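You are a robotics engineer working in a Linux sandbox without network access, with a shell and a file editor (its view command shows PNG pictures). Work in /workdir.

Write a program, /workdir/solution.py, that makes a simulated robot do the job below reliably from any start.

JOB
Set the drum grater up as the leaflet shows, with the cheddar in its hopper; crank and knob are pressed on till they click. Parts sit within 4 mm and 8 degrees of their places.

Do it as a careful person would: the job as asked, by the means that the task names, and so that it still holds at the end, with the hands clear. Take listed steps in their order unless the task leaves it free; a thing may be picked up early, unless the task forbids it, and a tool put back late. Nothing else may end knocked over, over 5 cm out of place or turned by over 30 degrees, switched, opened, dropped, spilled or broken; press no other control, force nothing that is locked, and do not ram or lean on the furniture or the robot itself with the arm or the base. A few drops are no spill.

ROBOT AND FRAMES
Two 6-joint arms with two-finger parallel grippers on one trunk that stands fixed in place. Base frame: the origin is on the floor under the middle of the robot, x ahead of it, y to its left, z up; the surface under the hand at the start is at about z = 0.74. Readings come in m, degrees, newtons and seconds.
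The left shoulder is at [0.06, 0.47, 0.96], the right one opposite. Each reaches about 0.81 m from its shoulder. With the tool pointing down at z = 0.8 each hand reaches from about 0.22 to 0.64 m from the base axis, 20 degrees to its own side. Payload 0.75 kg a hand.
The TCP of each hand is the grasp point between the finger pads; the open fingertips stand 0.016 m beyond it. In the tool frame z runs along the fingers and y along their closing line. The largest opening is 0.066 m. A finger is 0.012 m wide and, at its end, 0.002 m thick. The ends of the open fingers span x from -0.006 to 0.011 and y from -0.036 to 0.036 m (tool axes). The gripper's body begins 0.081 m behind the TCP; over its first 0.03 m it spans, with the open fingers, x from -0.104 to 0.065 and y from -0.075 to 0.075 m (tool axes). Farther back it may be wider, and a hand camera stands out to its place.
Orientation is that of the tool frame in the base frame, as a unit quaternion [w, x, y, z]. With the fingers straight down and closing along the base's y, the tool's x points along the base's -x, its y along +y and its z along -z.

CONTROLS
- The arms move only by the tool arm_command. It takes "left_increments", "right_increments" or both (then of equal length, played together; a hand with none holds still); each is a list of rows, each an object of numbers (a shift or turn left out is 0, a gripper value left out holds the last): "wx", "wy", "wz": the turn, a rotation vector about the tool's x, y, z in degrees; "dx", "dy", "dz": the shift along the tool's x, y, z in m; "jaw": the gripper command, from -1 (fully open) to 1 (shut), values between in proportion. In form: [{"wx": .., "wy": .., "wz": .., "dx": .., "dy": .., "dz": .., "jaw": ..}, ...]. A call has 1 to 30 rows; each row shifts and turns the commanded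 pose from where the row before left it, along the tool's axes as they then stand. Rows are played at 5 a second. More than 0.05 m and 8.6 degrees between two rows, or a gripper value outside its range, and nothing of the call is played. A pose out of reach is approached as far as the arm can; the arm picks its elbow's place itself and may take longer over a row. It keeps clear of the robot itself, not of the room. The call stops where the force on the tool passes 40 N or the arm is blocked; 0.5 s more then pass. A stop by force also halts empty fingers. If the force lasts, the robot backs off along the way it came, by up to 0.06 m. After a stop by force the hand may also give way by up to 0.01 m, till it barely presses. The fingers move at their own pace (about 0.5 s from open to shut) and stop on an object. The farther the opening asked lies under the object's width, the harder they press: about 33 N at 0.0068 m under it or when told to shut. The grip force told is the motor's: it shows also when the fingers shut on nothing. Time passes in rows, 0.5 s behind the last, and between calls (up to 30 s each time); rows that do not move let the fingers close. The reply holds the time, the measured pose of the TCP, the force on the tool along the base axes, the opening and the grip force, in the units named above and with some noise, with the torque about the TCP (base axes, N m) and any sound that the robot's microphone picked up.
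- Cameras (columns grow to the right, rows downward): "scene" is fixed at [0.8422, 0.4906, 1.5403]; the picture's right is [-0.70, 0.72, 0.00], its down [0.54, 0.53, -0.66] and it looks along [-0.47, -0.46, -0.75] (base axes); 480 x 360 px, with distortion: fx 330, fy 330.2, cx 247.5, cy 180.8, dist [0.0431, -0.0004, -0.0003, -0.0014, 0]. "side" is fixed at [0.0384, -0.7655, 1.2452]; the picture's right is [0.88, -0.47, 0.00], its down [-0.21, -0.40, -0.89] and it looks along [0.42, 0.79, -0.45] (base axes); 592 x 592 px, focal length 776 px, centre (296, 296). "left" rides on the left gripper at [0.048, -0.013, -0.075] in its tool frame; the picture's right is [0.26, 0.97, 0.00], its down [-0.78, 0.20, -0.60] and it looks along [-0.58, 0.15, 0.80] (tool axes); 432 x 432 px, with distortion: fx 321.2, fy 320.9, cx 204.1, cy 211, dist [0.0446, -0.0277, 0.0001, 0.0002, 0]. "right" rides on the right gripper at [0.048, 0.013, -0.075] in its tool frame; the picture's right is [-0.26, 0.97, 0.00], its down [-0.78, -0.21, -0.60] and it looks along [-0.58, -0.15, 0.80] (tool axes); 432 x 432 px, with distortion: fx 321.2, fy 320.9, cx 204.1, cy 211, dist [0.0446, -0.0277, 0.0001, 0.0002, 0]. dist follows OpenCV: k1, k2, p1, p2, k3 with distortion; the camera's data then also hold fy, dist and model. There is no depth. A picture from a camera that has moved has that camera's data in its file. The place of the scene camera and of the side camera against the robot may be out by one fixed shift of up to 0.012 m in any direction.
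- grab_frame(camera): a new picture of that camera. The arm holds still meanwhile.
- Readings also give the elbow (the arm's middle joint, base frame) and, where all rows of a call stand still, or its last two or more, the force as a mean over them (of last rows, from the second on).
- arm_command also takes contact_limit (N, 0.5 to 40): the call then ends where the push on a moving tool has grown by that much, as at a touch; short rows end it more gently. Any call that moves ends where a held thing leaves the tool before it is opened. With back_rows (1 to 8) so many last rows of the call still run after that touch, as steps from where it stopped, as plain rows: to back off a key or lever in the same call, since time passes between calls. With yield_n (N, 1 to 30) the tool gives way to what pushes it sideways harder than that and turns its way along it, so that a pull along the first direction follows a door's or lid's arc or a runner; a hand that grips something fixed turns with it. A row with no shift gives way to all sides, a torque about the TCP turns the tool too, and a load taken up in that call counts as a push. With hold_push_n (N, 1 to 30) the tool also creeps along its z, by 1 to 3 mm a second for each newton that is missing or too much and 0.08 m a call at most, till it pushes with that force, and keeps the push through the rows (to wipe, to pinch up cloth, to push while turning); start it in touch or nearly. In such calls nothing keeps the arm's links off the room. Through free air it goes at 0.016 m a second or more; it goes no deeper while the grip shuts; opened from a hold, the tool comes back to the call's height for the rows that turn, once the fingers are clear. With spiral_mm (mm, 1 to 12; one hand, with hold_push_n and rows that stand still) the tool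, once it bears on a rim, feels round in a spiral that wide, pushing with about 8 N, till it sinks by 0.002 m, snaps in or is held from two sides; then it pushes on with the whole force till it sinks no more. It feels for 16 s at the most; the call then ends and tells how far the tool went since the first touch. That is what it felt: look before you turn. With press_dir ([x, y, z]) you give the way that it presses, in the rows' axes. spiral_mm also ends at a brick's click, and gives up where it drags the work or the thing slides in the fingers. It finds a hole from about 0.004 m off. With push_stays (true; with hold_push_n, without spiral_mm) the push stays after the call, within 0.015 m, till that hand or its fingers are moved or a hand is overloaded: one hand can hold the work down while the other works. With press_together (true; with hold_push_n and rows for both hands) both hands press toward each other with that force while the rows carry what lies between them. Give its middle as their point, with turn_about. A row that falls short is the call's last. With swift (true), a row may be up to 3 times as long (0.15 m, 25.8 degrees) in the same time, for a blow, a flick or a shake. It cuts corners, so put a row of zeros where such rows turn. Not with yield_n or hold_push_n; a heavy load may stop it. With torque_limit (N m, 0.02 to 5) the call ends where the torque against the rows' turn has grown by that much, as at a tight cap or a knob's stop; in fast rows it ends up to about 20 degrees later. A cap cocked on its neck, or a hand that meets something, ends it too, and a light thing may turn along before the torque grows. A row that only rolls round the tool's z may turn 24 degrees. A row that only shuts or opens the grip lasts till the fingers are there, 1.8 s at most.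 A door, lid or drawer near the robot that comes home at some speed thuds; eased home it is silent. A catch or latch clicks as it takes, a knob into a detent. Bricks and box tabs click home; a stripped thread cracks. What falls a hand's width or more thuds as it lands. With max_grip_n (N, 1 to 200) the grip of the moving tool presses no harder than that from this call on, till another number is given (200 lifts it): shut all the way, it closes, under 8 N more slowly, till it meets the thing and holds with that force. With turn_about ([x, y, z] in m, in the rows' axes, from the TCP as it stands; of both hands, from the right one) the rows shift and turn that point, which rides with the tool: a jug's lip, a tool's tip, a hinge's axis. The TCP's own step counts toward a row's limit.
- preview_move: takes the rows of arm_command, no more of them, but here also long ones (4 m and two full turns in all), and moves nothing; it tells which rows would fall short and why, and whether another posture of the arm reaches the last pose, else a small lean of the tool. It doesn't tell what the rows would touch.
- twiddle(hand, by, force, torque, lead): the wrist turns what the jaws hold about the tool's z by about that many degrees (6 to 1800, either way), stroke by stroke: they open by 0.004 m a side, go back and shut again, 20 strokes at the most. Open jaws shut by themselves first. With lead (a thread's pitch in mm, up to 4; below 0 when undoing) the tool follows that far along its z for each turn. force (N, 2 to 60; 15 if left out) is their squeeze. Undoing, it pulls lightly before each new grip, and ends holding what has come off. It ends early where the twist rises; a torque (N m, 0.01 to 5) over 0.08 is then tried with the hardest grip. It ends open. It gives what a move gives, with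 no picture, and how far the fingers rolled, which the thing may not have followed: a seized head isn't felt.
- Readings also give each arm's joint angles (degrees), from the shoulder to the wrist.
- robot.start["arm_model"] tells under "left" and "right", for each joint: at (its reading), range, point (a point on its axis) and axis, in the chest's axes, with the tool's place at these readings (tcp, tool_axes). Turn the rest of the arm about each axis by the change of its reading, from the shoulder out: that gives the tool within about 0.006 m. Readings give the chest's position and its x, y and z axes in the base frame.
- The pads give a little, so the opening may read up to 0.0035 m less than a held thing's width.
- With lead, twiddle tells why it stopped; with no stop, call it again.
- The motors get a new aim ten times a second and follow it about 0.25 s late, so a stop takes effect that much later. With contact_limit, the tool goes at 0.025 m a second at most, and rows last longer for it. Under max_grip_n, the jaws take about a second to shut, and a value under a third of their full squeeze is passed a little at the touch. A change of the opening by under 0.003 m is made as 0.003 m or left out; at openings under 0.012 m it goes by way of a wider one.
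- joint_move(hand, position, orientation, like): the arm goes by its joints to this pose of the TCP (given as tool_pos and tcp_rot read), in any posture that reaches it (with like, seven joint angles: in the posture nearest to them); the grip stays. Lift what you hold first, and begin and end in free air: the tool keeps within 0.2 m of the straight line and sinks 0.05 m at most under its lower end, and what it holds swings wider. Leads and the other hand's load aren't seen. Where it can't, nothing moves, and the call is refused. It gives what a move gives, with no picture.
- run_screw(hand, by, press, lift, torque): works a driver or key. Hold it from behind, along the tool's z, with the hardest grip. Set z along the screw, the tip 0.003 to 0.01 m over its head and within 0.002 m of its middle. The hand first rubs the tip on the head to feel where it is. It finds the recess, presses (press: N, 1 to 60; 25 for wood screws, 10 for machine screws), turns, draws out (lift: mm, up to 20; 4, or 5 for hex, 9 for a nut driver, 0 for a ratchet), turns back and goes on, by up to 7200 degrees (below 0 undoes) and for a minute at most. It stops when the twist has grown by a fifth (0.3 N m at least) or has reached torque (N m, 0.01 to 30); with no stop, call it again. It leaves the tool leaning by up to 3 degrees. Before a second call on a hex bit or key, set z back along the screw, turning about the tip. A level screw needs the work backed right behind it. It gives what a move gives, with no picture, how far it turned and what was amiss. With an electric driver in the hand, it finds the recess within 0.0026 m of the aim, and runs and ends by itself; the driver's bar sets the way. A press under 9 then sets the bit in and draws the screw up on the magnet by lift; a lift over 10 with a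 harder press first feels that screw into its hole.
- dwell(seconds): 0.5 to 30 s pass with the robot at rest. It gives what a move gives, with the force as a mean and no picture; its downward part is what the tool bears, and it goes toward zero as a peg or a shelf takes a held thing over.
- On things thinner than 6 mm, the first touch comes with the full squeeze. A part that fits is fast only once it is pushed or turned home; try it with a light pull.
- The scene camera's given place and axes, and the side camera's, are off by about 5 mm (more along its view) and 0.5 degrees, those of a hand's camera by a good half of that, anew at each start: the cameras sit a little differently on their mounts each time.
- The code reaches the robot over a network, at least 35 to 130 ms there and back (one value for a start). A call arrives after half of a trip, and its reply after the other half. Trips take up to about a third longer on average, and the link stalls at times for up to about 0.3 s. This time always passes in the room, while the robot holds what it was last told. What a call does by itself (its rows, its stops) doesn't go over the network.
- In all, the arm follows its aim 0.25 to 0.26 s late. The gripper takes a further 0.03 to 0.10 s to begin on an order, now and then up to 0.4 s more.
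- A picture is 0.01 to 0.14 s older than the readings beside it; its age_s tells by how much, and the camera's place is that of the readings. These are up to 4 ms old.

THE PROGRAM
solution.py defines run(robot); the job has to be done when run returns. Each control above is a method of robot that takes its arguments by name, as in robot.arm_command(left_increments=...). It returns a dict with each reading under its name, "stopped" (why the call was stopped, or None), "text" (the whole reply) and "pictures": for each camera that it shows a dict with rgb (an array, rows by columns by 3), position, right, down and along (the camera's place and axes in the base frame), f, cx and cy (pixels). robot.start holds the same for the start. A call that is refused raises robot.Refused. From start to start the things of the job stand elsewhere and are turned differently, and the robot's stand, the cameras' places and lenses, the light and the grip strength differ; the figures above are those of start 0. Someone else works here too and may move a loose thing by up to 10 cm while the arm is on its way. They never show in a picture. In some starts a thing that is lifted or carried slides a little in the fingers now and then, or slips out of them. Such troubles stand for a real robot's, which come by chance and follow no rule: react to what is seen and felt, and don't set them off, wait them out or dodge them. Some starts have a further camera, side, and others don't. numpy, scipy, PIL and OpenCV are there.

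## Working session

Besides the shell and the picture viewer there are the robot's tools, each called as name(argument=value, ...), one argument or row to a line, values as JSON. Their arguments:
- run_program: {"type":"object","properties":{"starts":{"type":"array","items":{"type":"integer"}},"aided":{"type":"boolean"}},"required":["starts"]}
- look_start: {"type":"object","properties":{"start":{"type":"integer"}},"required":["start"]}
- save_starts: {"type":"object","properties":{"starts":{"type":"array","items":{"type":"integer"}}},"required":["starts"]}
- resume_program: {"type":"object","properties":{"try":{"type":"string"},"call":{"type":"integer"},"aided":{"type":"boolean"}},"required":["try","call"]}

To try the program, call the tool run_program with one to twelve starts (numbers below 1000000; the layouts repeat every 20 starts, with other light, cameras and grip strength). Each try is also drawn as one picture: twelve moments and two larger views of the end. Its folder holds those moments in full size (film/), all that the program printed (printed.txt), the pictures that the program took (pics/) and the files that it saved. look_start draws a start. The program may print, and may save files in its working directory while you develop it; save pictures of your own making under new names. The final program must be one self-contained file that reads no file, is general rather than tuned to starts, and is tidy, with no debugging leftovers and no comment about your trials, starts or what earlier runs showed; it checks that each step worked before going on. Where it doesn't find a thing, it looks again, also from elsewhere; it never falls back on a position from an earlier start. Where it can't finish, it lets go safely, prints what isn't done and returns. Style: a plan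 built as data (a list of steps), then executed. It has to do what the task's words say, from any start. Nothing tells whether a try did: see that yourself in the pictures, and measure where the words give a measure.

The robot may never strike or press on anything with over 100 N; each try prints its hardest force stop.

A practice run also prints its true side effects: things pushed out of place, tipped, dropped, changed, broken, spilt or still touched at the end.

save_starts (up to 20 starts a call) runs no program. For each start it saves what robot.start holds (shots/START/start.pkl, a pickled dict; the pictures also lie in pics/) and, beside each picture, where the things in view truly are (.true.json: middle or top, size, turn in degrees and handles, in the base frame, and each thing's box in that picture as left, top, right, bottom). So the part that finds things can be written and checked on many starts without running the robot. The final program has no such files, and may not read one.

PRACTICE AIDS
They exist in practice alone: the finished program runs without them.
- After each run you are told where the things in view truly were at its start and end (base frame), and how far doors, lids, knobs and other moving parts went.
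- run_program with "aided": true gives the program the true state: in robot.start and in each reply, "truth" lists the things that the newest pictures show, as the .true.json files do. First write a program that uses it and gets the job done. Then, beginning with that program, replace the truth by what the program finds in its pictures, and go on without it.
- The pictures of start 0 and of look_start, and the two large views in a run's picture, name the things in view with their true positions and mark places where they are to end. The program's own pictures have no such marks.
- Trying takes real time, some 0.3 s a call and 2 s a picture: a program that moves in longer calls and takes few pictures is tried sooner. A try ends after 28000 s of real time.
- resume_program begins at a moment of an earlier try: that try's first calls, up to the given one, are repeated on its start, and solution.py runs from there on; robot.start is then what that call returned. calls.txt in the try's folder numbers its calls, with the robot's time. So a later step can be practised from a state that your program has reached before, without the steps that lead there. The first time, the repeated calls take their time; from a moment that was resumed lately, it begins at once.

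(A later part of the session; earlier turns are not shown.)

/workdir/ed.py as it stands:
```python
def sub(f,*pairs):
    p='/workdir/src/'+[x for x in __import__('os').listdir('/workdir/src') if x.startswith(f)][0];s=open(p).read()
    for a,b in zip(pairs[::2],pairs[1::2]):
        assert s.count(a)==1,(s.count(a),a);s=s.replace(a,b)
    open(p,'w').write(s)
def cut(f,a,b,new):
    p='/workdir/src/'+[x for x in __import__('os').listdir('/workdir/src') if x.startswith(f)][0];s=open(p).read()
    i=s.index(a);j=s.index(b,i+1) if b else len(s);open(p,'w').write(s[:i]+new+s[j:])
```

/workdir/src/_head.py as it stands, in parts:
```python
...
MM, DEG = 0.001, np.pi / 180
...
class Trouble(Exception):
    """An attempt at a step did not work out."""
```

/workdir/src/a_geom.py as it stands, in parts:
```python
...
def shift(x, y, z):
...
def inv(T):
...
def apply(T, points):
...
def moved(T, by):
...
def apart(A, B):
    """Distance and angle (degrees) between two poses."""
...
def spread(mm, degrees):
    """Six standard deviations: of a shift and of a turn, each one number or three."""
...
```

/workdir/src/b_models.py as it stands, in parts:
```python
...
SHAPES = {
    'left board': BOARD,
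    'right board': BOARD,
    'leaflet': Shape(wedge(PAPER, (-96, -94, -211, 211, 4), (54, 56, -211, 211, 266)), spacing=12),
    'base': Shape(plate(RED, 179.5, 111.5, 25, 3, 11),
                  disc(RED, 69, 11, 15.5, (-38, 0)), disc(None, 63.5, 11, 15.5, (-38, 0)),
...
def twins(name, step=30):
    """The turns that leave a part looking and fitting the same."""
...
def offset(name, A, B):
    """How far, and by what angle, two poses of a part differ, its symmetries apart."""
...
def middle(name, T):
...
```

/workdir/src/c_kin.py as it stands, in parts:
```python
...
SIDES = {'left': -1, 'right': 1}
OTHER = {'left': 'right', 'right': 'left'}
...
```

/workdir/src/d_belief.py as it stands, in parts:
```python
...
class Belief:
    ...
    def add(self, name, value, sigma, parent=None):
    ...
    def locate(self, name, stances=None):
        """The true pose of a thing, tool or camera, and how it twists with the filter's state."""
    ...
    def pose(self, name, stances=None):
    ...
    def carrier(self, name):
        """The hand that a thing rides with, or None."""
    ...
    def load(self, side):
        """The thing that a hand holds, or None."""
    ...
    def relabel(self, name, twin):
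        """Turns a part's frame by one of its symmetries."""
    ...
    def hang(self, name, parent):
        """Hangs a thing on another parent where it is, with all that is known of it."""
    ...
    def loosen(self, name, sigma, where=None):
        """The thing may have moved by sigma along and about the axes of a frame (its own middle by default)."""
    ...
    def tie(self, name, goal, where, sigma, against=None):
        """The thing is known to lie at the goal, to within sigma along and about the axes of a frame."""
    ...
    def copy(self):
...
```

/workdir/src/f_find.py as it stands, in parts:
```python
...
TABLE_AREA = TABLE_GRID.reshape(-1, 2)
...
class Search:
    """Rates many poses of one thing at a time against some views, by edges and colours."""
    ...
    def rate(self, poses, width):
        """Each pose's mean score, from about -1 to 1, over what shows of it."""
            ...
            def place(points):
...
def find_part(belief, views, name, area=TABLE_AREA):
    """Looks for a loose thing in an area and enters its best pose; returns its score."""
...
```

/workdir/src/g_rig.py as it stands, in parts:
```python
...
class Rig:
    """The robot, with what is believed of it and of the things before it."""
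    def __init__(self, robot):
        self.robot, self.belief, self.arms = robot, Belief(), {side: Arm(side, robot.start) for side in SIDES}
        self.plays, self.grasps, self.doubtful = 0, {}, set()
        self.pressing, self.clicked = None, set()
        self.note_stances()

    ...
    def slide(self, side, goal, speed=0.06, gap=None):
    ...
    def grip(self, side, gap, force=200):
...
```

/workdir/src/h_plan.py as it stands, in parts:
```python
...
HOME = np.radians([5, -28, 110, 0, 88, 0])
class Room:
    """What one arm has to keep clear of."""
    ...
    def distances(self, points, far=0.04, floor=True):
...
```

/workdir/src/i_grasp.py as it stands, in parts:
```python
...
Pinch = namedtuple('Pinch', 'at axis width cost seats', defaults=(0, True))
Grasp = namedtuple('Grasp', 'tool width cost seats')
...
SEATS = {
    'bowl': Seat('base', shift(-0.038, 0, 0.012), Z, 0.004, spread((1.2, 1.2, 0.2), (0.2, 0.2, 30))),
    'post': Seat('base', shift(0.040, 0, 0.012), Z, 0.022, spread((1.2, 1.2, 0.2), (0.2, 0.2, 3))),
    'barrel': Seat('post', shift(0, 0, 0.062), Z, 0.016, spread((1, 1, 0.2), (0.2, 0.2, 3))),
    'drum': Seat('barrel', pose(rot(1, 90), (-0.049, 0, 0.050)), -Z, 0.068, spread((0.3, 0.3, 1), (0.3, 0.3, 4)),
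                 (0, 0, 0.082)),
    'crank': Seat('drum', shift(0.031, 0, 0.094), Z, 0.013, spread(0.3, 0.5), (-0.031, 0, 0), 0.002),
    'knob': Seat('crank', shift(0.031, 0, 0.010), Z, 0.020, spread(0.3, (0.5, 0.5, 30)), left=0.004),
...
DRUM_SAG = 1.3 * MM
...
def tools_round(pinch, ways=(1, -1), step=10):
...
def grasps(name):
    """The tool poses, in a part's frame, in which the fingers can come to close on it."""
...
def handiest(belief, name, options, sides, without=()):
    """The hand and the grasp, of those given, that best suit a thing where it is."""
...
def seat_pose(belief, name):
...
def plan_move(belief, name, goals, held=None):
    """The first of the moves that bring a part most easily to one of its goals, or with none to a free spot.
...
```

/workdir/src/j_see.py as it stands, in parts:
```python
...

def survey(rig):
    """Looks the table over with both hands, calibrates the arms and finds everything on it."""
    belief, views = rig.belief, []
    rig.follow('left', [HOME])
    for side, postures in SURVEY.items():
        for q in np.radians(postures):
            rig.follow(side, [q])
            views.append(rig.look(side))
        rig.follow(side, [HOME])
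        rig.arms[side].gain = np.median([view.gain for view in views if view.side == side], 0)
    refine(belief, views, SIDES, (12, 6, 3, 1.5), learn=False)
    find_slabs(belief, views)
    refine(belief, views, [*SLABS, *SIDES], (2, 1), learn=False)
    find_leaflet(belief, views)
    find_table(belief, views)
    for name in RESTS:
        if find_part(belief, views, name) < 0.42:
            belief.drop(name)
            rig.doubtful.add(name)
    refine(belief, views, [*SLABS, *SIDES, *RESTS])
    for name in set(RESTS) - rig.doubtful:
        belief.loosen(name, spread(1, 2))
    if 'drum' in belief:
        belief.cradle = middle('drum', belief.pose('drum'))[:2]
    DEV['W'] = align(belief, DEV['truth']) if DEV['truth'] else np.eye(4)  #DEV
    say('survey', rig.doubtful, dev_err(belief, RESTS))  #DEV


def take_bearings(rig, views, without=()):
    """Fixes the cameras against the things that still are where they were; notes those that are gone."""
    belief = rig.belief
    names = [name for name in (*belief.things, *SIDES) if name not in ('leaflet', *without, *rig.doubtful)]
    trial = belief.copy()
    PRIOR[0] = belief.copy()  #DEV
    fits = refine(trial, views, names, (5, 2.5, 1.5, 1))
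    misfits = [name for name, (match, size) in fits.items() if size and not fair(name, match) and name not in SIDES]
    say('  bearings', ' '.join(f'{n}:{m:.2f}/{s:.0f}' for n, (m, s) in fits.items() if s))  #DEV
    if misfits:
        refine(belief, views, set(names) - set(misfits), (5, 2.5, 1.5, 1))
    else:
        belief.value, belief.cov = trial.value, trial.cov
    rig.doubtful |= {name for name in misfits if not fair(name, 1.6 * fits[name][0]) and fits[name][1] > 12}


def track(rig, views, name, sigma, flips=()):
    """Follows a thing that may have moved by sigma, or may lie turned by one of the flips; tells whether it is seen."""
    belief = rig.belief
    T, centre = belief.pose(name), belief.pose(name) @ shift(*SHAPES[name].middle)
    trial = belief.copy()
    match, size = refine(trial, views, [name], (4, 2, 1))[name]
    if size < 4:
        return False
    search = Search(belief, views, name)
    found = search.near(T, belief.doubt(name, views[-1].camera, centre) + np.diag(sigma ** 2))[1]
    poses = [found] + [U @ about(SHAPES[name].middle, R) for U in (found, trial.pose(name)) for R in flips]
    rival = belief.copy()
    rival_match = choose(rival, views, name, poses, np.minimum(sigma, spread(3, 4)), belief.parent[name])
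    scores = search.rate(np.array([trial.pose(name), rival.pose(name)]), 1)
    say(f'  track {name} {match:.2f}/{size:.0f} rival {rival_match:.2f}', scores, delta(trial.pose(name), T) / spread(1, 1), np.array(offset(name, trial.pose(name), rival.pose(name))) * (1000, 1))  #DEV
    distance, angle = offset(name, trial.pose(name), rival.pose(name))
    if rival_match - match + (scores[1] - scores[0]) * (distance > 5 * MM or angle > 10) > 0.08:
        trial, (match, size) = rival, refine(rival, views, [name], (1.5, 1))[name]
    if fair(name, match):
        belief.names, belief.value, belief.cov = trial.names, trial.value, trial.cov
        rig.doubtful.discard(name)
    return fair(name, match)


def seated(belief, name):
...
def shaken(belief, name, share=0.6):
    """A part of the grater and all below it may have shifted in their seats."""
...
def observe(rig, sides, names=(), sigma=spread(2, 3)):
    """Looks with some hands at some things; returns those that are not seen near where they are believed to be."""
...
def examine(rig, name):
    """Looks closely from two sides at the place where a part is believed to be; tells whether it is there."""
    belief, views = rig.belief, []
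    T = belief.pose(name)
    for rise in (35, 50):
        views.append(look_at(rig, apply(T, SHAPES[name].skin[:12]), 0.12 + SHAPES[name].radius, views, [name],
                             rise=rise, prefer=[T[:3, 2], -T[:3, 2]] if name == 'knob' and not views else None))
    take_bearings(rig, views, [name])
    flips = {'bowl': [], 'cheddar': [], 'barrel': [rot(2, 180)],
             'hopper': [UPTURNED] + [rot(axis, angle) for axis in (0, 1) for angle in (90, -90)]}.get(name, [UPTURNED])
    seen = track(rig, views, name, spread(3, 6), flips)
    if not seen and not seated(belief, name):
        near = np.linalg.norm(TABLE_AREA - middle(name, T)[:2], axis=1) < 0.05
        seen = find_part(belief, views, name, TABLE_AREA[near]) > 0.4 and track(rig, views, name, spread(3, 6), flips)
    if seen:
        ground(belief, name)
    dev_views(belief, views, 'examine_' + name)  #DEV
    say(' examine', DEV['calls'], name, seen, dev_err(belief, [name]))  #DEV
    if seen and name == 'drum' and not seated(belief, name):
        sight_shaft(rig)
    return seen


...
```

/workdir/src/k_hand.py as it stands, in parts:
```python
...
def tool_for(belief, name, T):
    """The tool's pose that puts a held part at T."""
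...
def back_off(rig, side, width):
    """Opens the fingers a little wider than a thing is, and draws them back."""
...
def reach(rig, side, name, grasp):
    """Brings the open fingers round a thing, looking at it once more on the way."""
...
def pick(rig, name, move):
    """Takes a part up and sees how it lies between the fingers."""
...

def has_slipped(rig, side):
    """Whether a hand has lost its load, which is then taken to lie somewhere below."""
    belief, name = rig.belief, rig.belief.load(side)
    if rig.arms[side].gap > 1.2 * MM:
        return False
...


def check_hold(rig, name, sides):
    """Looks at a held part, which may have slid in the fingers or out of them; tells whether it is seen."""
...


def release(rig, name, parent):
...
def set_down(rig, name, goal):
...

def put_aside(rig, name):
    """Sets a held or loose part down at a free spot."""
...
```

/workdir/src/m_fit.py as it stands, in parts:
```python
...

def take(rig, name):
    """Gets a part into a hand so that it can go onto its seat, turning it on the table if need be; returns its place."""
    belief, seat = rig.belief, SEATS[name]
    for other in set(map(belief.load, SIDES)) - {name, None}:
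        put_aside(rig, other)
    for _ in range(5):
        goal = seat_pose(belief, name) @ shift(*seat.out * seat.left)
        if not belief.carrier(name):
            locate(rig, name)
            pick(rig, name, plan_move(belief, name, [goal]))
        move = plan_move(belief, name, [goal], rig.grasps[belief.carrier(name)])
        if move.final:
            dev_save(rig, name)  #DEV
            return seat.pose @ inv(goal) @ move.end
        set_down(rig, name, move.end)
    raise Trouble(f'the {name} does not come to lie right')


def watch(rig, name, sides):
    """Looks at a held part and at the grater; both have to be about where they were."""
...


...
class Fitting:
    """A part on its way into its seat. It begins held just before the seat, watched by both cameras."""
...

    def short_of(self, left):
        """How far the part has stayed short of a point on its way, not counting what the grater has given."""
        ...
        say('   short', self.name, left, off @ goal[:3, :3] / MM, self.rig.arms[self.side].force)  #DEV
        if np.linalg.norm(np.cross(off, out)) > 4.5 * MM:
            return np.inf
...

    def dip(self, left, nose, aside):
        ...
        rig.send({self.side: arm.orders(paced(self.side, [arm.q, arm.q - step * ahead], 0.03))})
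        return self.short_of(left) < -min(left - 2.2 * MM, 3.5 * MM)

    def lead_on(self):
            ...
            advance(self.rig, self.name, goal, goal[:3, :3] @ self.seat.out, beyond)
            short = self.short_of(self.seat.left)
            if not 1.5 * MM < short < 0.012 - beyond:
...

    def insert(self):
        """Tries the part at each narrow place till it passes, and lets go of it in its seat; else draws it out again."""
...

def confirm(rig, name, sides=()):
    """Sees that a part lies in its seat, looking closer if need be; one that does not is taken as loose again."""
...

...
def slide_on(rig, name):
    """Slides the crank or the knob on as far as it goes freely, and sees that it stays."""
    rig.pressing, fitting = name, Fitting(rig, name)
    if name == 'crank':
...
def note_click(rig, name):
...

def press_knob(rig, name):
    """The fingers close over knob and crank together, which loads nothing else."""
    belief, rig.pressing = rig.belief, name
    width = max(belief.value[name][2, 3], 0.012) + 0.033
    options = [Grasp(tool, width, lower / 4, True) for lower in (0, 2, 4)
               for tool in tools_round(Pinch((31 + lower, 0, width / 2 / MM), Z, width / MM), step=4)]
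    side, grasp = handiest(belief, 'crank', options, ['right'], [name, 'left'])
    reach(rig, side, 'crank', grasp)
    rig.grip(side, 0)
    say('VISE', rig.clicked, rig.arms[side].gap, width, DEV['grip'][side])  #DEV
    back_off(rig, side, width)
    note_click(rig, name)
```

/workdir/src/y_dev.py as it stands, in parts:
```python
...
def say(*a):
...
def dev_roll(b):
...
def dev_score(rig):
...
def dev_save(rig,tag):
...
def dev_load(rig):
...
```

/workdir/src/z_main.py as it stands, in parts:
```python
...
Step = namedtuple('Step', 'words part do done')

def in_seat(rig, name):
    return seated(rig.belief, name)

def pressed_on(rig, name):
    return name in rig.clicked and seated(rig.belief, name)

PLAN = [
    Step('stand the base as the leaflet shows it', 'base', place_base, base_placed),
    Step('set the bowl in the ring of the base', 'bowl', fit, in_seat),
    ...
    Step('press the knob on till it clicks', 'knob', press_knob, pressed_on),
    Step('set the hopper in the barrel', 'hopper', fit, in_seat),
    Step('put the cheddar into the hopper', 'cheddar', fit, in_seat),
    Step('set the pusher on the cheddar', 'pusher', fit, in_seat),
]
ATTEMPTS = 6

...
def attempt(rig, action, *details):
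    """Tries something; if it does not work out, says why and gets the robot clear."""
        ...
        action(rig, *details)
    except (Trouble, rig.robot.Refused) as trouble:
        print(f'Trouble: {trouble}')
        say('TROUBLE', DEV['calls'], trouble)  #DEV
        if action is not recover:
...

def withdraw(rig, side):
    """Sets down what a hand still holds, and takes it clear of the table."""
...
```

```bash
cd /workdir && cat src/l_base.py; sed -n 75,174p src/h_plan.py; grep -v -e bearings -e choose -e steer runs/027_start5/log.txt | awk '/state drum call 165/{p=1} p' | head -22 | cut -c1-200; grep -B1 -A0 'observe 184' runs/027_start5/log.txt | cut -c1-250; grep bearings runs/027_start5/log.txt | sed -n 28,32p | cut -c1-250
```

```text
# ---------------------------------------------------------------- the base

def plan_stroke(belief, goal):
    """The hand, the grasp and the base's poses for the stroke that takes the base farthest toward a goal."""
    T = belief.pose('base')
    way = delta(goal, T) * (1, 1, 0, 0, 0, 1)
    count = int(max(np.linalg.norm(way[:3]) / 0.015, abs(way[5]) / (8 * DEG))) + 1
    poses = np.array([nudged(T, way * k / count) for k in range(count + 1)])
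    options = []
    for side, grasp in product(SIDES, grasps('base')):
        tools = poses @ grasp.tool
        q = belief.joints_for(side, tools)
        costs = np.maximum(strain(q), strain(belief.joints_for(side, tools @ shift(0, 0, -BACK_OFF))))
        costs[1:][np.abs(np.diff(q, axis=0)).max(1) > 0.5] = np.inf
        costs = np.maximum.accumulate(costs) + 2 * tools[0, 2, 2] - 0.4 * np.arange(count + 1)
        options += [(costs[k], k, side, grasp) for k in range(1, count + 1) if costs[k] < np.inf and tools[0, 2, 2] < -0.5]
    rooms = {side: Room(belief, side, ('base', OTHER[side])) for side in SIDES}
    for _, k, side, grasp in sorted(options, key=lambda option: option[0]):
        if all(rooms[side].margin(U @ grasp.tool @ shift(0, 0, -back), opening(grasp.width)) > 6 * MM
               for U in poses[:k + 1] for back in (0, BACK_OFF)):
            say('stroke', side, k, count, (T @ grasp.tool)[:3, 2], way / spread(1, 1))  #DEV
            return side, grasp, poses[:k + 1]
    raise Trouble('the base is out of reach')


def drag(rig, side, poses):
    """Pulls the gripped base through some poses; the arm is soft, so it is kept taut and led on from where it has got to."""
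    belief, arm = rig.belief, rig.arms[side]
    belief.hang('base', side)
    for _ in range(2 * len(poses) + 8):
        here = belief.pose('base')
        left = delta(poses[-1], here) * (1, 1, 0, 0, 0, 1)
        steps = max(np.linalg.norm(left[:3]) / 0.012, abs(left[5]) / (6 * DEG))
        taut = arm.told - arm.q - lead(side, arm.q, 0)
        wrench = np.linalg.solve(jacobian(side, arm.q, here[:3, 3]).T, STIFFNESS * taut)
        say('   drag', left / spread(1, 1), delta(poses[-1], here)[2:5] / spread(1, 1)[2:5], np.degrees(taut), wrench, arm.force)  #DEV
        if steps < 0.7:
            break
        q = rig.line(side, tool_for(belief, 'base', nudged(here, left / max(steps, 1))))[-1]
        rig.send({side: np.linspace(arm.told, q + lead(side, q, 0) + 0.85 * taut, 4)[1:]})


def base_placed(rig, name):
    distance, angle = apart(workplace(rig.belief), rig.belief.pose(name))
    return distance < 0.018 and angle < 8 or seated(rig.belief, 'post')


def in_the_way(belief):
    """The loose parts that the base would meet on its way to the workplace."""
    T = belief.pose('base')
    poses = [nudged(T, delta(workplace(belief), T) * share) for share in np.linspace(0, 1, 20)]
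    clouds = {name: apply(belief.pose(name), SHAPES[name].edge) for name in RESTS if belief.parent.get(name, '') is None}
    return [name for name, cloud in clouds.items() if min(beyond_slab('base', U, cloud).min() for U in poses) < 4 * MM]


def place_base(rig, name):
    belief = rig.belief
    for other in [*filter(None, map(belief.load, SIDES)), *in_the_way(belief)]:
        put_aside(rig, other)
    for _ in range(6):
        if base_placed(rig, name):
            return
        side, grasp, poses = plan_stroke(belief, workplace(belief))
        seize(rig, side, name, grasp)
        try:
            drag(rig, side, poses)
        finally:
            T = belief.pose(name)
            belief.add(name, on_table(*T[:2, 3], np.arctan2(T[1, 0], T[0, 0])), spread((4, 4, 0.1), (0.02, 0.02, 4)))
            rig.relax(side)
            back_off(rig, side, OPEN)
            find_slab(rig, name)


        def passable(a, b):
            count = int(np.abs(stops[a] - stops[b]) @ (0.6, 0.6, 0.4, 0.2, 0.2, 0.1) / 0.02) + 2
            return all(map(free, RANDOM.permutation(np.linspace(stops[a], stops[b], count))))

        stops = [start, goal, HOME]
        if passable(0, 1):
            return [goal]
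        for height in np.repeat((0.03, 0.06, 0.1, 0.15, 0.22), 6):
            for T, _ in ends:
                for away in (Z - T[:3, 2] * RANDOM.uniform(), -T[:3, 2]):
                    stops.append(self.belief.joints_for(self.side, moved(T, RANDOM.normal(away, 0.25) * height)))
            for share in (0, 0.5, 1):
                stops.append(start + (goal - start) * share + (RANDOM.normal(size=6) - (0, 2, 0, 0, 0, 0)) * height)
        stops = np.array(stops[:2] + [q for q in stops[2:] if allowed(q) and free(q)])
        lengths = np.linalg.norm((stops - stops[:, None]) * (2, 2, 1.5, 1, 1, 0.7), axis=2) + 0.1
        if len(self.load):
            places = np.array([forward(self.side, q)[:3, 3] for q in stops])
            lengths += 10 * np.maximum(places[:, 2] - 0.9, 0) + 2 * ~self.belief.over_table(places, 0.08)
        for _ in range(250):
            chain = cheapest(lengths, [1])
            blocked = next((leg for leg in zip(chain, chain[1:]) if not passable(*leg)), None)
            if not blocked:
                return list(stops[chain[1:]]) or None
            lengths[blocked] = np.inf
            lengths[:, list(blocked)] += 0.05
        return None


def cheapest(links, goals):
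    """The cheapest chain of links from the first node to one of the goals; empty if there is none."""
    totals, before = dijkstra(np.where(np.isinf(links), 0, links), indices=0, return_predecessors=True)
    chain = [goal for goal in [min(goals, key=totals.__getitem__)] if totals[goal] < np.inf]
    while chain and chain[0]:
        chain.insert(0, before[chain[0]])
    return chain


def strain(q):
    """A cost that grows toward the stretched elbow, the straight wrist and the joints' limits."""
    room = np.minimum(q - LIMITS[:, 0], LIMITS[:, 1] - q) / np.radians([20, 15, 35, 30, 25, 20])
    return np.nan_to_num(2 * np.sum(np.maximum(1 - room, 0) ** 2, -1) + 0.1 * q[..., 3] ** 2, nan=np.inf)


def viewpoints(belief, side, points, distance, avoid=(), rise=45, prefer=None, without=()):
    """Postures, the best first, in which a hand's camera sees some points from another side than the eyes to avoid."""
    room, centre = Room(belief, side, [name for name in without if name in SIDES]), points.mean(0)
    here, gap, _ = belief.stances[side]
    sight = frame(MOUNT[side][:3, 3], MOUNT[side][:3, :3] @ (0, -0.2, 1), Y)
    reach, height, bearing, roll = np.mgrid[1:1.8:0.35, 10:90:15, 0:360:15, -40:41:40].reshape(4, -1)
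    R = Rotation.from_euler('ZYZ', np.c_[bearing, 90 + height, roll], degrees=True).as_matrix()
    ways = -R[:, :, 2]
    eyes = centre + ways * distance * reach[:, None]
    q = belief.joints_for(side, stacked(R, eyes) @ inv(sight))
    costs = (strain(q) + (reach - 1) + ((height - rise) / 45) ** 2 + 0.2 * np.abs(np.nan_to_num(q) - here).max(1)
             + sum(4 * np.maximum(np.abs(ways @ unit(eye - centre)) - 0.4, 0) ** 2 for eye in avoid)
             + (0 if prefer is None else 3 * (1 - (ways @ np.transpose(prefer)).max(1)))
             + 2 * np.linalg.norm(eyes - SHOULDER[side], axis=1))
    checked = set()
    while costs[k := costs.argmin()] < np.inf:
        if k in checked:
            yield costs[k], side, q[k]
            costs[ways @ ways[k] > 0.8] = np.inf
        elif room.margin_at(q[k], gap if len(room.load) else OPEN) > 0.028:
            costs[k] += 4 * (1 - room.in_sight(eyes[k], points, without).mean())
            checked.add(k)
        else:
            costs[k] = np.inf


def find_way(rig, side, q, width):
    """A clear way to a posture, or None; an idle other arm that is in the way goes home first."""
    belief, other = rig.belief, OTHER[side]
    room = Room(belief, side)
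    crowded = room.margin_at(q, width) < min(Room(belief, side, [other]).margin_at(q, width), 0.025)
    path = None if crowded else room.route(rig.arms[side].q, q, width)
    if not path and not belief.load(other) and np.abs(rig.arms[other].q - HOME).max() > 0.1:
        for berth in (0.025, 0.012):
            if way_home := Room(belief, other).route(rig.arms[other].q, HOME, rig.arms[other].gap, berth):
                rig.follow(other, way_home)
                return find_way(rig, side, q, width)
    return path or (None if crowded else room.route(rig.arms[side].q, q, width, 0.012))


def travel(rig, side, q, gap=None):
    path = not np.isnan(q).any() and find_way(rig, side, q, max(rig.arms[side].gap, gap or 0))
    if not path:
        raise Trouble('no clear way was found')
    rig.follow(side, path, gap=gap)


def aim(rig, sides, *target, **wishes):
    """Brings the handiest of some hands' cameras to bear on a target; returns that hand, or None."""
    options = heapq.merge(*(viewpoints(rig.belief, side, *target, **wishes) for side in sides), key=lambda o: o[0])
    for _, side, q in islice(options, 4):
        if path := find_way(rig, side, q, OPEN):
            rig.follow(side, path, gap=OPEN)
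            return side
    return None


== state drum call 165 t 341.7 cpu 68 wall 358
  track drum 0.59/152 rival 0.60 [0.36 0.37] [ 0.05 -0.05  0.02  1.16 -0.05  0.36] [0.23 0.63]
 observe 169 ['left', 'right'] lost [] barrel[ 0.2 -0.1  0.2] tilt 0.2/0 drum[-1.2 -0.5  0.4] tilt 91.6/92
  track drum 0.60/148 rival 0.60 [0.32 0.38] [-0.07 -0.1  -0.14 -0.59  0.03  0.05] [0.17 2.73]
 observe 172 ['left', 'right'] lost [] barrel[0.1 0.  0.3] tilt 0.1/0 drum[-1.4 -0.4  1.6] tilt 89.7/90
   stroke [-1.93  0.    0.   -2.04  1.87  0.  ] [ 0.14  0.99 -0.  ]
   short drum 0.068 [ 0.4  -0.36  6.19] [-4.8  5.9 -0.7]
   given way [-0.09 -2.18  0.27  1.59 -0.01 -0.94]
  track drum 0.59/123 rival 0.60 [0.36 0.34] [ 0.13  0.09  0.04 -1.68  0.09 -0.54] [0.19 2.46]
 observe 184 ['left', 'right'] lost [] barrel[-4.5  7.7 -0.7] tilt 0.1/6 drum[-2.1 -0.9  0.8] tilt 88.5/89
TROUBLE 185 the grater is no longer as it was
== state drum call 186 t 371.1 cpu 71 wall 386
doubt barrel
  track barrel 0.83/209 rival 0.83 [0.7 0.7] [-0.97 -0.03  0.15  0.04  0.02 -0.91] [0.18 0.12]
 examine 190 barrel True barrel[-0.6  0.6  0.5] tilt 0.0/0
FIT barrel 0.6 0.1
plan drum [(0), (1)] left [(0.0), (3.02)] tool [-0.05 -0.85 -0.53] [-0.06 -0.85 -0.53] 0.0554
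== state drum call 190 t 378.4 cpu 72 wall 394
  track drum 0.62/158 rival 0.60 [0.32 0.38] [-0.01 -0.06 -0.04  0.11 -0.01  0.02] [0.11 1.81]
 observe 194 ['left', 'right'] lost [] barrel[-0.4 -0.   0.5] tilt 0.1/0 drum[-1.9 -0.5  0.5] tilt 90.0/90
  track drum 0.60/150 rival 0.57 [0.34 0.38] [-0.03 -0.23 -0.1  -0.19  0.01 -0.1 ] [0.97 2.87]
 observe 197 ['left', 'right'] lost [] barrel[-0.3  0.   0.5] tilt 0.1/0 drum[-1.6 -0.5  1.1] tilt 89.7/90
  track drum 0.59/123 rival 0.60 [0.36 0.34] [ 0.13  0.09  0.04 -1.68  0.09 -0.54] [0.19 2.46]
 observe 184 ['left', 'right'] lost [] barrel[-4.5  7.7 -0.7] tilt 0.1/6 drum[-2.1 -0.9  0.8] tilt 88.5/89
  bearings left board:0.86/9 right board:0.81/36 bowl:0.71/67 cheddar:0.87/1 crank:0.79/17 pusher:0.68/3 post:0.67/24 hopper:0.59/92 base:0.60/28 barrel:0.29/101 left:0.26/28 right:0.70/36
  bearings left board:0.85/20 right board:0.92/26 bowl:0.75/58 drum:0.65/58 crank:0.86/37 pusher:0.54/1 post:0.89/18 base:0.72/82 right:0.80/72
  bearings right board:0.86/26 bowl:0.71/100 crank:0.74/9 post:0.90/11 hopper:0.60/104 base:0.52/30 barrel:0.83/107 left:0.28/28 right:0.79/36
  bearings right board:0.87/28 bowl:0.72/95 crank:0.74/10 pusher:0.68/0 post:0.87/13 hopper:0.60/105 base:0.58/30 barrel:0.83/108 left:0.27/28 right:0.77/36
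  bearings right board:0.86/35 bowl:0.75/82 crank:0.78/14 pusher:0.68/6 post:0.82/19 hopper:0.59/112 base:0.59/29 barrel:0.83/124 left:0.26/28 right:0.83/36
```

```bash
cd /workdir && grep -n -e '^def ' -e '^class ' -e '    def ' src/f_find.py src/d_belief.py src/e_vision.py | cut -d: -f2- | tr '\n' ';' | sed 's/  */ /g'; echo; awk '/^class Search/{p=1} p' src/f_find.py
```

```text
10:def beyond_slab(name, T, points):;17:def floor_under(belief, points):;25:def on_table(x, y, yaw):;29:def find_slabs(belief, views):;59: def misses(x, scale):;71: def fit(x):;90:def find_table(belief, views):;105:def choose(belief, views, name, poses, sigma, parent=None, bonuses=None):;121:class Search:;124: def __init__(self, belief, views, name):;134: def rate(self, poses, width):;145: def place(points):;149: def look_up(u, v, z):;167: def settled(self, R, xy):;176: def spots(self, area, count):;201: def resting(self, spot):;204: def poses(x):;217: def near(self, T, cov):;222: def poses(x):;236:def find_leaflet(belief, views):;246:def find_part(belief, views, name, area=TABLE_AREA):;268:def ground(belief, name):;6:class Belief:;13: def __init__(self):;22: def __contains__(self, name):;26: def things(self):;29: def over_table(self, points, margin=0.0):;32: def span(self, name):;36: def add(self, name, value, sigma, parent=None):;43: def drop(self, name):;49: def locate(self, name, stances=None):;69: def pose(self, name, stances=None):;72: def tool_at(self, side, q):;76: def joints_for(self, side, T):;80: def lineage(self, name):;84: def carrier(self, name):;88: def load(self, side):;92: def relabel(self, name, twin):;98: def hang(self, name, parent):;106: def loosen(self, name, sigma, where=None):;111: def tie(self, name, goal, where, sigma, against=None):;119: def doubt(self, name, against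, where, stances=None):;124: def sharpen(self, information):;128: def correct(self, step):;133: def copy(self):;22:def tone(rgb):;26:def unlikeness(tones, colours):;32:class View:;35: def __init__(self, side, picture, stances):;44: def pixels(self, x, y, z):;53: def project(self, points):;56: def shows(self, uv, border=3):;59: def rays(self, uv):;64: def grid(self):;70: def slopes(self):;78: def ridges(self, width):;106: def on_plane(self, camera, z, rays=None):;111: def balance(self, camera, gain=None):;131: def solids(self, belief, without=()):;141: def render(self, belief, without=()):;154:class Trace:;157: def __init__(self, view, shape, T, blockers, width, index=None):;179: def _find_edges(self, view, normal, line):;198: def equations(self, twist):;210:def traces_in(belief, view, names, width):;230:def refine(belief, views, names, widths=(2.5, 1.5, 1), learn=True):;
class Search:
    """Rates many poses of one thing at a time against some views, by edges and colours."""

    def __init__(self, belief, views, name):
        self.belief, self.name, self.shape, self.scenes = belief, name, SHAPES[name], []
        for view in views:
            depth, paint = view.render(belief, [name])
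            behind = np.where(paint >= 0, view.misfit[paint, np.arange(len(paint))], 2)
            evidence = np.tanh((np.minimum(behind, 10) - view.misfit) / 4).astype(np.float32)
            paint, ring = paint.reshape(view.size[::-1] // COARSE), np.ones((3, 3))
            plain = sum(cv2.erode(np.uint8(paint == colour), ring) for colour in (TABLE, WOOD)).ravel()
            self.scenes.append((view, inv(belief.pose(view.camera, view.stances)), depth, evidence, plain))

    def rate(self, poses, width):
        """Each pose's mean score, from about -1 to 1, over what shows of it."""
        shape, total, shown = self.shape, np.zeros(len(poses)), np.full(len(poses), 0.25)
        for view, to_camera, depth, evidence, plain in self.scenes:
            T = (to_camera @ poses).astype(np.float32)
            centre = T[:, :3, :3] @ shape.middle.astype(np.float32) + T[:, :3, 3]
            index = np.flatnonzero(view.shows(view.project(centre), -60) & (centre[:, 2] < 0.55 + shape.radius))
            R, t = T[index, :3, :3], T[index, :3, 3:]
            aspect = (np.einsum('nij,ni->nj', R, centre[index]) @ ASPECTS.T).argmin(1)
            edges, skins = shape.aspects

            def place(points):
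                points = R @ points.astype(np.float32).transpose(0, 2, 1)[aspect] + t
                return (*view.pixels(*points.transpose(1, 0, 2)), points[:, 2])

            def look_up(u, v, z):
                i, j = (np.clip(w + 0.5, 0, n - 1).astype(int) for w, n in zip((u, v), view.size.tolist()))
                cell = j // COARSE * (view.size[0] // COARSE) + i // COARSE
                return i, j, cell, (np.abs(i - u) < 1) & (np.abs(j - v) < 1) & (z < depth[cell] + 4 * MM)

            u, v, z = place(shape.edge[edges])
            u2, v2, _ = place(shape.edge[edges] + MM * shape.along[edges])
            way = np.round(np.arctan2(u2 - u, v - v2) * (BINS / np.pi)).astype(int) % BINS
            i, j, cell, seen = look_up(u, v, z)
            seen = seen * (0.4 + 0.6 * plain[cell])
            score, share = (seen * view.ridges(width)[way, j, i]).mean(1) / 120, seen.mean(1)
            _, _, cell, seen = look_up(*place(shape.skin[skins]))
            score += 0.4 * share * (seen * evidence[shape.skin_paint[skins][aspect], cell]).sum(1) / (seen.sum(1) + 2)
            weight = 0.4 / np.maximum(centre[index, 2], 0.12)
            total[index] += weight * score
            shown[index] += weight * share
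        return total / shown

    def settled(self, R, xy):
        """Poses of the thing turned by R, its middle over xy, lowered till it touches what is under it."""
        hull = np.vstack([self.shape.corners[::1 + len(self.shape.corners) // 80],
                          self.shape.edge[::1 + len(self.shape.edge) // 60]]) - self.shape.middle
        points = hull @ R.transpose(0, 2, 1)
        points[..., :2] += xy[:, None]
        floor = floor_under(self.belief, points)
        return stacked(R, np.c_[xy, (floor - points[..., 2]).max(1)] - R @ self.shape.middle)

    def spots(self, area, count):
        """The places in an area where colours and unexplained edges speak most for the thing."""
        total, shown = np.zeros(len(area)), np.full(len(area), 0.5)
        points = np.c_[area, floor_under(self.belief, area) + 0.5 * self.shape.radius]
        paints, counts = np.unique(self.shape.skin_paint, return_counts=True)
        for view, to_camera, depth, evidence, plain in self.scenes:
            columns, rows = view.size // COARSE
            busy = cv2.resize(view.ridges(3).max(0).astype(np.float32) / 120, (columns, rows)).ravel() * plain
            image = busy + 0.7 * counts / counts.sum() @ evidence[paints]
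            image = cv2.GaussianBlur(np.maximum(image, 0).reshape(rows, columns), (0, 0), 3)
            local = apply(to_camera, points)
            uv = view.project(local)
            index = np.flatnonzero(view.shows(uv) & (local[:, 2] < 0.65))
            cell = (uv[index] // COARSE).astype(int) @ (1, columns)
            seen = local[index, 2] < depth[cell] + 0.01
            total[index] += seen * np.sqrt(image.ravel()[cell])
            shown[index] += seen
        promise = total / shown
        self.promise = promise.copy()  #DEV
        for _ in range(count):
            if promise.max() > 0.65 * np.max(total / shown):
                spot = area[promise.argmax()]
                promise[np.linalg.norm(area - spot, axis=1) < 0.025] = 0
                yield spot

    def resting(self, spot):
        """The best pose, with its score, for each way in which the thing may rest or lean near a spot."""
        for rest, lean in product(RESTS[self.name], (0, 0.25)):
            def poses(x):
                R = Rotation.from_rotvec(x[:, 3:] @ np.eye(3)[:2]) * Rotation.from_rotvec(x[:, 2:3] * Z)
                return self.settled(R.as_matrix() @ rest, x[:, :2])

            x = RANDOM.normal(size=(1000, 5)) * (8 * MM, 8 * MM, 9, lean, lean) + (*spot, 0, 0, 0)
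            stride = np.array([4 * MM, 4 * MM, 8 * MM / self.shape.radius, lean / 2, lean / 2])
            for keep, width in ((20, 3), (12, 3), (8, 3), (4, 3), (3, 1), (2, 1)):
                x = x[np.argsort(-self.rate(poses(x), width))[:keep]]
                x = np.vstack([x, np.repeat(x, 240 // keep, 0) + RANDOM.normal(size=(240, 5)) * stride])
                stride *= 0.7
            scores = self.rate(poses(x), 1)
            yield scores.max() - 0.1 * lean, poses(x)[scores.argmax()]

    def near(self, T, cov):
        """The best pose within a covariance (of twists at the thing's middle) round T, with its score."""
        values, axes = np.linalg.eigh(cov)
        root, centre = adjoint(pose(T[:3, :3])) @ axes * np.sqrt(np.maximum(values, 0)), middle(self.name, T)

        def poses(x):
            d = x @ root.T
            R = Rotation.from_rotvec(d[:, 3:]).as_matrix() @ T[:3, :3]
            return stacked(R, centre + d[:, :3] - R @ self.shape.middle)

        x, stride = RANDOM.normal(size=(2500, 6)) * RANDOM.uniform(0, 1.5, (2500, 1)), 0.4
        for keep, width in ((40, 3), (20, 3), (10, 3), (5, 1), (2, 1), (1, 1)):
            scores = self.rate(poses(x), width) - 0.004 * (x ** 2).sum(1)
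            x = x[np.argsort(-scores)[:keep]]
            x = np.vstack([x, np.repeat(x, 600 // keep, 0) + RANDOM.normal(size=(600, 6)) * stride])
            stride *= 0.6
        return scores.max(), poses(x[:1])[0]


def find_leaflet(belief, views):
    """Finds the leaflet, which faces the robot from behind the work."""
    search = Search(belief, views, 'leaflet')
    x, y, yaw = np.mgrid[0.56:0.82:0.01, -0.3:0.4:0.015, -0.36:0.37:0.06].reshape(3, -1)
    poses = stacked(Rotation.from_rotvec(yaw[:, None] * Z).as_matrix(), np.c_[x, y, np.full(len(x), TABLE_TOP)])
    sigma = spread((8, 8, 0.1), (0.02, 0.02, 2))
    found = [search.near(T, np.diag(sigma ** 2)) for T in poses[np.argsort(-search.rate(poses, 3))[:8]]]
    choose(belief, views, 'leaflet', [max(found, key=lambda pair: pair[0])[1]], sigma)


def find_part(belief, views, name, area=TABLE_AREA):
    """Looks for a loose thing in an area and enters its best pose; returns its score."""
    belief.drop(name)
    search = Search(belief, views, name)
    found = []
    for spot in search.spots(area[belief.over_table(area, 0.01)], 6):
        found = sorted([*found, *search.resting(spot)], key=lambda pair: -pair[0])
        if found[0][0] > 0.62:
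            break
    if not found:
        return 0
    found = sorted([*found, *search.resting(middle(name, found[0][1])[:2])], key=lambda pair: -pair[0])
    say('  found', name, np.array([f[0] for f in found[:4]]))  #DEV
    poses = []
    for score, T in found[:5]:
        if score > found[0][0] - 0.1:
            flips = [] if name in ('bowl', 'cheddar') else [rot(2 if name == 'barrel' else 0, 180)]
            poses += [T] + [T @ about(SHAPES[name].middle, R) for R in flips]
    choose(belief, views, name, poses, spread(3, 4), bonuses=0.5 * search.rate(np.array(poses), 3))
    return search.rate(belief.pose(name)[None], 1)[0]


def ground(belief, name):
    """Ties a thing to the level surface under it, if it is seen to rest flat on it."""
    T, shape = belief.pose(name), SHAPES[name]
    up = max((rest[2] @ twin[:3, :3] for rest in RESTS[name] for twin in twins(name, 1)), key=lambda v: v @ T[2, :3])
    centre = middle(name, T)
    level = about(centre, cv2.Rodrigues(np.cross(T[:3, :3] @ up, Z))[0]) @ T
    level[2, 3] += floor_under(belief, centre[None])[0] - apply(level, shape.corners)[:, 2].min()
    if abs(middle(name, level)[2] - centre[2]) < 2.5 * MM and apart(level, T)[1] < 4:
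        exact = abs(up[2]) > 0.99 or name in ('cheddar', 'post', 'hopper')
        belief.tie(name, level, shift(*centre), spread((99, 99, 0.2), (0.2, 0.2, 99)) * (1 if exact else 3))
```

```bash
cd /workdir && cat > e2.py <<'E'
from ed import *
sub('i_',"(-0.031, 0, 0), 0.002),","(-0.031, 0, 0), 0.003),")
sub('g_',"self.pressing, self.clicked = None, set()","self.pressing, self.clicked, self.checked = None, set(), set()")
# survey as a step
sub('j_','def survey(rig):','def survey(rig, subject):',
"""    if 'drum' in belief:
        belief.cradle""","""    rig.checked.add(subject)
    if 'drum' in belief:
        belief.cradle""")
cut('j_',"    seen = track(rig, views, name, spread(3, 6), flips)\n","    if seen:\n        ground","""    seen = track(rig, views, name, spread(3, 6), flips)
    if not seated(belief, name):
        # A poor match may be that of a part which has fallen over, so its other ways of resting are tried too.
        score = Search(belief, views, name).rate(belief.pose(name)[None], 1)[0] if seen else 0.25
        rival, near = belief.copy(), np.linalg.norm(TABLE_AREA - middle(name, T)[:2], axis=1) < 0.05
        if score < 0.52 and (found := find_part(rival, views, name, TABLE_AREA[near])) > score + 0.1:
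            say('  RIVAL', name, score, found, offset(name, rival.pose(name), belief.pose(name)))  #DEV
            belief.adopt(rival)
            seen = track(rig, views, name, spread(3, 6), flips)
""")
sub('j_',"        belief.names, belief.value, belief.cov = trial.names, trial.value, trial.cov\n","        belief.adopt(trial)\n",
"        belief.value, belief.cov = trial.value, trial.cov\n","        belief.adopt(trial)\n")
cut('k_','def has_slipped','def check_hold','''def landing(belief, name):
    """The pose in which a held part would first touch something if it fell straight down."""
    side, T = belief.carrier(name), belief.pose(name)
    room, cloud = Room(belief, side, [OTHER[side]]), apply(T, SHAPES[name].edge)
    fall = next(fall for fall in np.arange(0, 1, 2 * MM) if room.distances(cloud - Z * (fall + 3 * MM)).min() < -MM)
    return moved(T, -Z * fall)


def has_slipped(rig, side):
    """Whether a hand has lost its load, which is then taken to lie somewhere below."""
    belief, name = rig.belief, rig.belief.load(side)
    if rig.arms[side].gap > 1.2 * MM:
        return False
    belief.add(name, landing(belief, name), spread(7, 12))
    return True


''')
sub('k_','def put_aside','''def let_go(rig, name):
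    """Lowers a held part onto whatever is under it."""
    belief = rig.belief
    rig.slide(belief.carrier(name), tool_for(belief, name, landing(belief, name)), 0.04)
    release(rig, name, None)


def put_aside''')
cut('m_','def take(','def watch(','''def take(rig, name):
    """Gets a part into a hand so that it can go onto its seat, turning it on the table if need be; gives its place."""
    belief, seat = rig.belief, SEATS[name]
    for _ in range(5):
        goal = seat_pose(belief, name) @ shift(*seat.out * seat.left)
        if not belief.carrier(name):
            pick(rig, name, plan_move(belief, name, [goal]))
        move = plan_move(belief, name, [goal], rig.grasps[belief.carrier(name)])
        if move.final:
            dev_save(rig, name)  #DEV
            return seat.pose @ inv(goal) @ move.end
        set_down(rig, name, move.end)
        locate(rig, name)
    raise Trouble(f'the {name} does not come to lie right')


''')
sub('m_','''    def short_of(self, left):''','''    def short_of(self, left, leeway):''',"np.cross(off, out)) > 4.5 * MM:","np.cross(off, out)) > leeway:",
"self.short_of(left) <","self.short_of(left, 4.5 * MM) <","self.short_of(self.seat.left)","self.short_of(self.seat.left, (9 if self.name in ('crank', 'knob') else 5) * MM)")
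cut('m_','def confirm(','# ------','''def rest_pose(belief, name):
    return moved(seat_pose(belief, name), -Z * DRUM_SAG * (name == 'drum'))


def lies_home(belief, name):
    distance, angle = offset(name, belief.pose(name), rest_pose(belief, name))
    say('FIT', name, round(distance / MM, 1), round(angle, 1))  #DEV
    return distance < 3.8 * MM and angle < 7.5


def confirm(rig, name, sides=()):
    """Sees that a part lies in its seat, looking closer if need be; one that does not is taken as loose again."""
    belief, seat = rig.belief, SEATS[name]
    shaken(belief, seat.on)
    at_a_glance = sides and not observe(rig, sides, [name]) and lies_home(belief, name)
    if not (at_a_glance or examine(rig, name) and lies_home(belief, name)):
        if name not in belief.parent.values() and name not in rig.clicked:
            belief.hang(name, None)
        raise Trouble(f'the {name} is not seen in its seat')
    belief.relabel(name, min(twins(name, 1), key=lambda twin: apart(belief.value[name] @ twin, seat.pose)[1]))
    home = rest_pose(belief, name)
    belief.tie(name, home, home @ shift(*SHAPES[name].middle), seat.play, seat.on)


def turn_to(rig, name):
    """Frees the hands of other things, and makes sure of where a part is."""
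    for other in set(map(rig.belief.load, SIDES)) - {name, None}:
        put_aside(rig, other)
    if not rig.belief.carrier(name):
        locate(rig, name)


def fit(rig, name):
    """Fits a part that its own weight keeps in its seat, unless it has slipped in by itself."""
    belief = rig.belief
    turn_to(rig, name)
    if not belief.carrier(name) and lies_home(belief, name):
        belief.hang(name, SEATS[name].on)
        confirm(rig, name)
    else:
        fitting = Fitting(rig, name)
        fitting.insert()
        belief.value[name] = fitting.place
        confirm(rig, name, fitting.sides)


''')
sub('m_','''    rig.pressing, fitting = name, Fitting(rig, name)''','''    turn_to(rig, name)
    rig.pressing, fitting = name, Fitting(rig, name)''')
cut('m_','def press_knob(',None,'''def press_knob(rig, name):
    """The fingers close over knob and crank together, which loads nothing else."""
    belief, rig.pressing = rig.belief, name
    width = max(belief.value[name][2, 3], 0.012) + 0.033
    options = [Grasp(tool, width - closer * MM, lower / 4 + closer / 8, True)
               for lower, closer in product((0, 2, 4), (3, 6, 9))
               for tool in tools_round(Pinch((31 + lower, 0, width / 2 / MM), Z, width / MM), step=4)]
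    side, grasp = handiest(belief, 'crank', options, ['right'], [name, 'left'])
    reach(rig, side, 'crank', grasp)
    rig.grip(side, 0)
    say('VISE', rig.clicked, rig.arms[side].gap, width, grasp.width, DEV['grip'][side])  #DEV
    back_off(rig, side, grasp.width)
    note_click(rig, name)


def swing(belief):
    """How far to one side of the barrel the knob hangs."""
    return apply(inv(belief.pose('barrel')), middle('knob', belief.pose('knob')))[1]


def true_crank(rig, name):
    """The fingers close round the place where the knob should hang, and so lead it there."""
    belief = rig.belief
    confirm(rig, 'knob')
    for _ in range(3):
        aside = swing(belief)
        say('SWING', aside / MM, dev_roll(belief))  #DEV
        if abs(aside) < 1.8 * MM:
            break
        to_knob = inv(belief.pose('knob')) @ belief.pose('barrel')
        pinch = Pinch((78, -1.5 * np.sign(aside), -13), Y, 27 + 2 * abs(aside) / MM)
        options = [Grasp(to_knob @ tool, pinch.width * MM, 0, True) for tool in tools_round(pinch)]
        side, grasp = handiest(belief, 'knob', options, ['right'], ['left'])
        reach(rig, side, 'knob', grasp)
        rig.grip(side, 0.024, 10)
        back_off(rig, side, 0.03)
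        belief.loosen('drum', spread(0.3, (0.3, 0.3, 6)))
        confirm(rig, 'knob')
    rig.checked.add(name)


def look_over(rig, subject):
    """Sees that what was fitted first has stayed in place."""
    for name in ('bowl', 'barrel', 'knob', *sorted(rig.doubtful & set(SEATS))):
        confirm(rig, name)
    rig.checked.add(subject)


''')
cut('z_','def in_seat','def in_seat'[:0]+'def pressed_on','''def looked_over(rig, subject):
    return subject in rig.checked


def in_seat(rig, name):
    return seated(rig.belief, name)


''')
sub('z_','''PLAN = [
''','''def hangs_plumb(rig, name):
    return name in rig.checked and abs(swing(rig.belief)) < 3.8 * MM


PLAN = [
    Step('look the table over', 'table', survey, looked_over),
''',"""    Step('set the hopper""","""    Step('let the crank hang straight down', 'crank', true_crank, hangs_plumb),
    Step('set the hopper""","""'pusher', fit, in_seat),
""","""'pusher', fit, in_seat),
    Step('look the grater over', 'grater', look_over, looked_over),
""","except (Trouble, rig.robot.Refused) as trouble:","except (Trouble, rig.robot.Refused, LookupError, ValueError) as trouble:",
"say('TROUBLE', DEV['calls'], trouble)","say('TROUBLE', DEV['calls'], trouble, '' if isinstance(trouble, Trouble) else __import__('traceback').format_exc())")
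cut('z_','def withdraw',None,'''def withdraw(rig):
    """Sets down what the hands still hold, and takes them clear of the table."""
    for side, put_down in product(SIDES, (put_aside, put_aside, let_go)):
        if rig.belief.load(side):
            attempt(rig, put_down, rig.belief.load(side))
    for side in (*SIDES, *SIDES):
        if np.abs(rig.arms[side].q - HOME).max() > 0.1:
            attempt(rig, travel, side, HOME)


def open_steps(rig):
    """The plan from the first step on that does not hold."""
    return list(dropwhile(lambda step: step.done(rig, step.part), PLAN))


def run(robot):
    rig, tries = Rig(robot), []
    dev_load(rig)  #DEV
    while (steps := open_steps(rig)) and tries.count(steps[0]) < ATTEMPTS:
        dev_save(rig, steps[0].part)  #DEV
        tries.append(steps[0])
        for name in sorted(rig.doubtful):
            attempt(rig, clear_doubt, name)
        if steps == open_steps(rig):
            attempt(rig, steps[0].do, steps[0].part)
    dev_save(rig, 'end')  #DEV
    withdraw(rig)
    dev_score(rig)  #DEV
    print('Not done: ' + '; '.join(step.words for step in steps) if steps else 'The grater is set up.')
''')
E
python3 e2.py; cat src/_head.py; sed -n 6,48p src/d_belief.py; sed -n 128,140p src/d_belief.py; sed -n 105,119p src/f_find.py
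```

```text
"""Sets the drum grater up as its leaflet shows.

The hand cameras find the parts by matching solid models to their pictures. One filter holds the
parts' poses together with the errors of the arms and cameras, so every look also calibrates the
robot. PLAN, at the end of the file, lists the steps; each is checked before the next begins.
"""
import heapq
import re
from collections import namedtuple
from functools import cached_property, lru_cache
from itertools import islice, product

import cv2
import numpy as np
from scipy.optimize import least_squares
from scipy.sparse.csgraph import dijkstra
from scipy.spatial import cKDTree
from scipy.spatial.transform import Rotation

MM, DEG = 0.001, np.pi / 180
X, Y, Z = np.eye(3)
TABLE, WOOD, RED, CREAM, ORANGE, BLUE, BLACK, STEEL, GLASS, PAPER = range(10)


class Trouble(Exception):
    """An attempt at a step did not work out."""

class Belief:
    """A Kalman filter over a tree of poses.

    A thing hangs on the room (parent None), on a hand or on another thing. Each arm brings the
    errors of its stand, its joints and its camera mount, and some play that is new in every posture.
    """

    def __init__(self):
        self.names, self.parent, self.value, self.cov = [], {}, {}, np.zeros((0, 0))
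        self.stances, self.table, self.cradle = {}, np.array([[0.14, -0.9], [0.95, 0.9]]), np.zeros(2)
        self.missed = []
        for side in SIDES:
            self.add((side, 'stand'), shift(*SHOULDER[side]), spread(4, 0.3))
            self.add((side, 'joints'), np.zeros(6), np.radians([0.5, 0.6, 0.8, 2, 2, 2]))
            self.add((side, 'mount'), MOUNT[side], spread((1.6, 1.6, 3.8), 0.25))

    def __contains__(self, name):
        return name in self.value

    @property
    def things(self):
        return [name for name in self.names if name in SHAPES]

    def over_table(self, points, margin=0.0):
        return np.all((points[..., :2] > self.table[0] + margin) & (points[..., :2] < self.table[1] - margin), -1)

    def span(self, name):
        first = 6 * self.names.index(name)
        return slice(first, first + 6)

    def add(self, name, value, sigma, parent=None):
        self.drop(name)
        self.names.append(name)
        self.parent[name], self.value[name] = parent, value
        self.cov = np.pad(self.cov, (0, 6))
        self.cov[-6:, -6:] = np.diag(sigma ** 2)

    def drop(self, name):
        if name in self:
            self.cov = np.delete(np.delete(self.cov, self.span(name), 0), self.span(name), 1)
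            self.names.remove(name)
            del self.value[name], self.parent[name]

    def correct(self, step):
        for name, d in zip(self.names, step.reshape(-1, 6)):
            value = self.value[name]
            self.value[name] = value + d if value.ndim == 1 else value @ nudged(np.eye(4), d)

    def copy(self):
        twin = Belief()
        twin.names, twin.parent, twin.value = list(self.names), dict(self.parent), dict(self.value)
        twin.cov, twin.stances, twin.table = self.cov.copy(), dict(self.stances), self.table
        return twin


def choose(belief, views, name, poses, sigma, parent=None, bonuses=None):
    """Fits a thing from each of some poses and takes the one that matches best; returns that match."""
    trials = []
    for T in poses:
        trial = belief.copy()
        trial.cov *= 1e-4
        trial.add(name, inv(trial.pose(parent)) @ T, np.zeros(6), parent)
        trial.loosen(name, sigma)
        trials.append((refine(trial, views, [name], (2, 1))[name][0], trial.value[name]))
    match, value = trials[np.argmax(np.array([t[0] for t in trials]) + (0 if bonuses is None else bonuses))]
    belief.add(name, value, np.zeros(6), parent)
    belief.loosen(name, sigma)
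    if len(poses) > 1: say('  choose', name, np.array([t[0] for t in trials]))  #DEV
    return match
```

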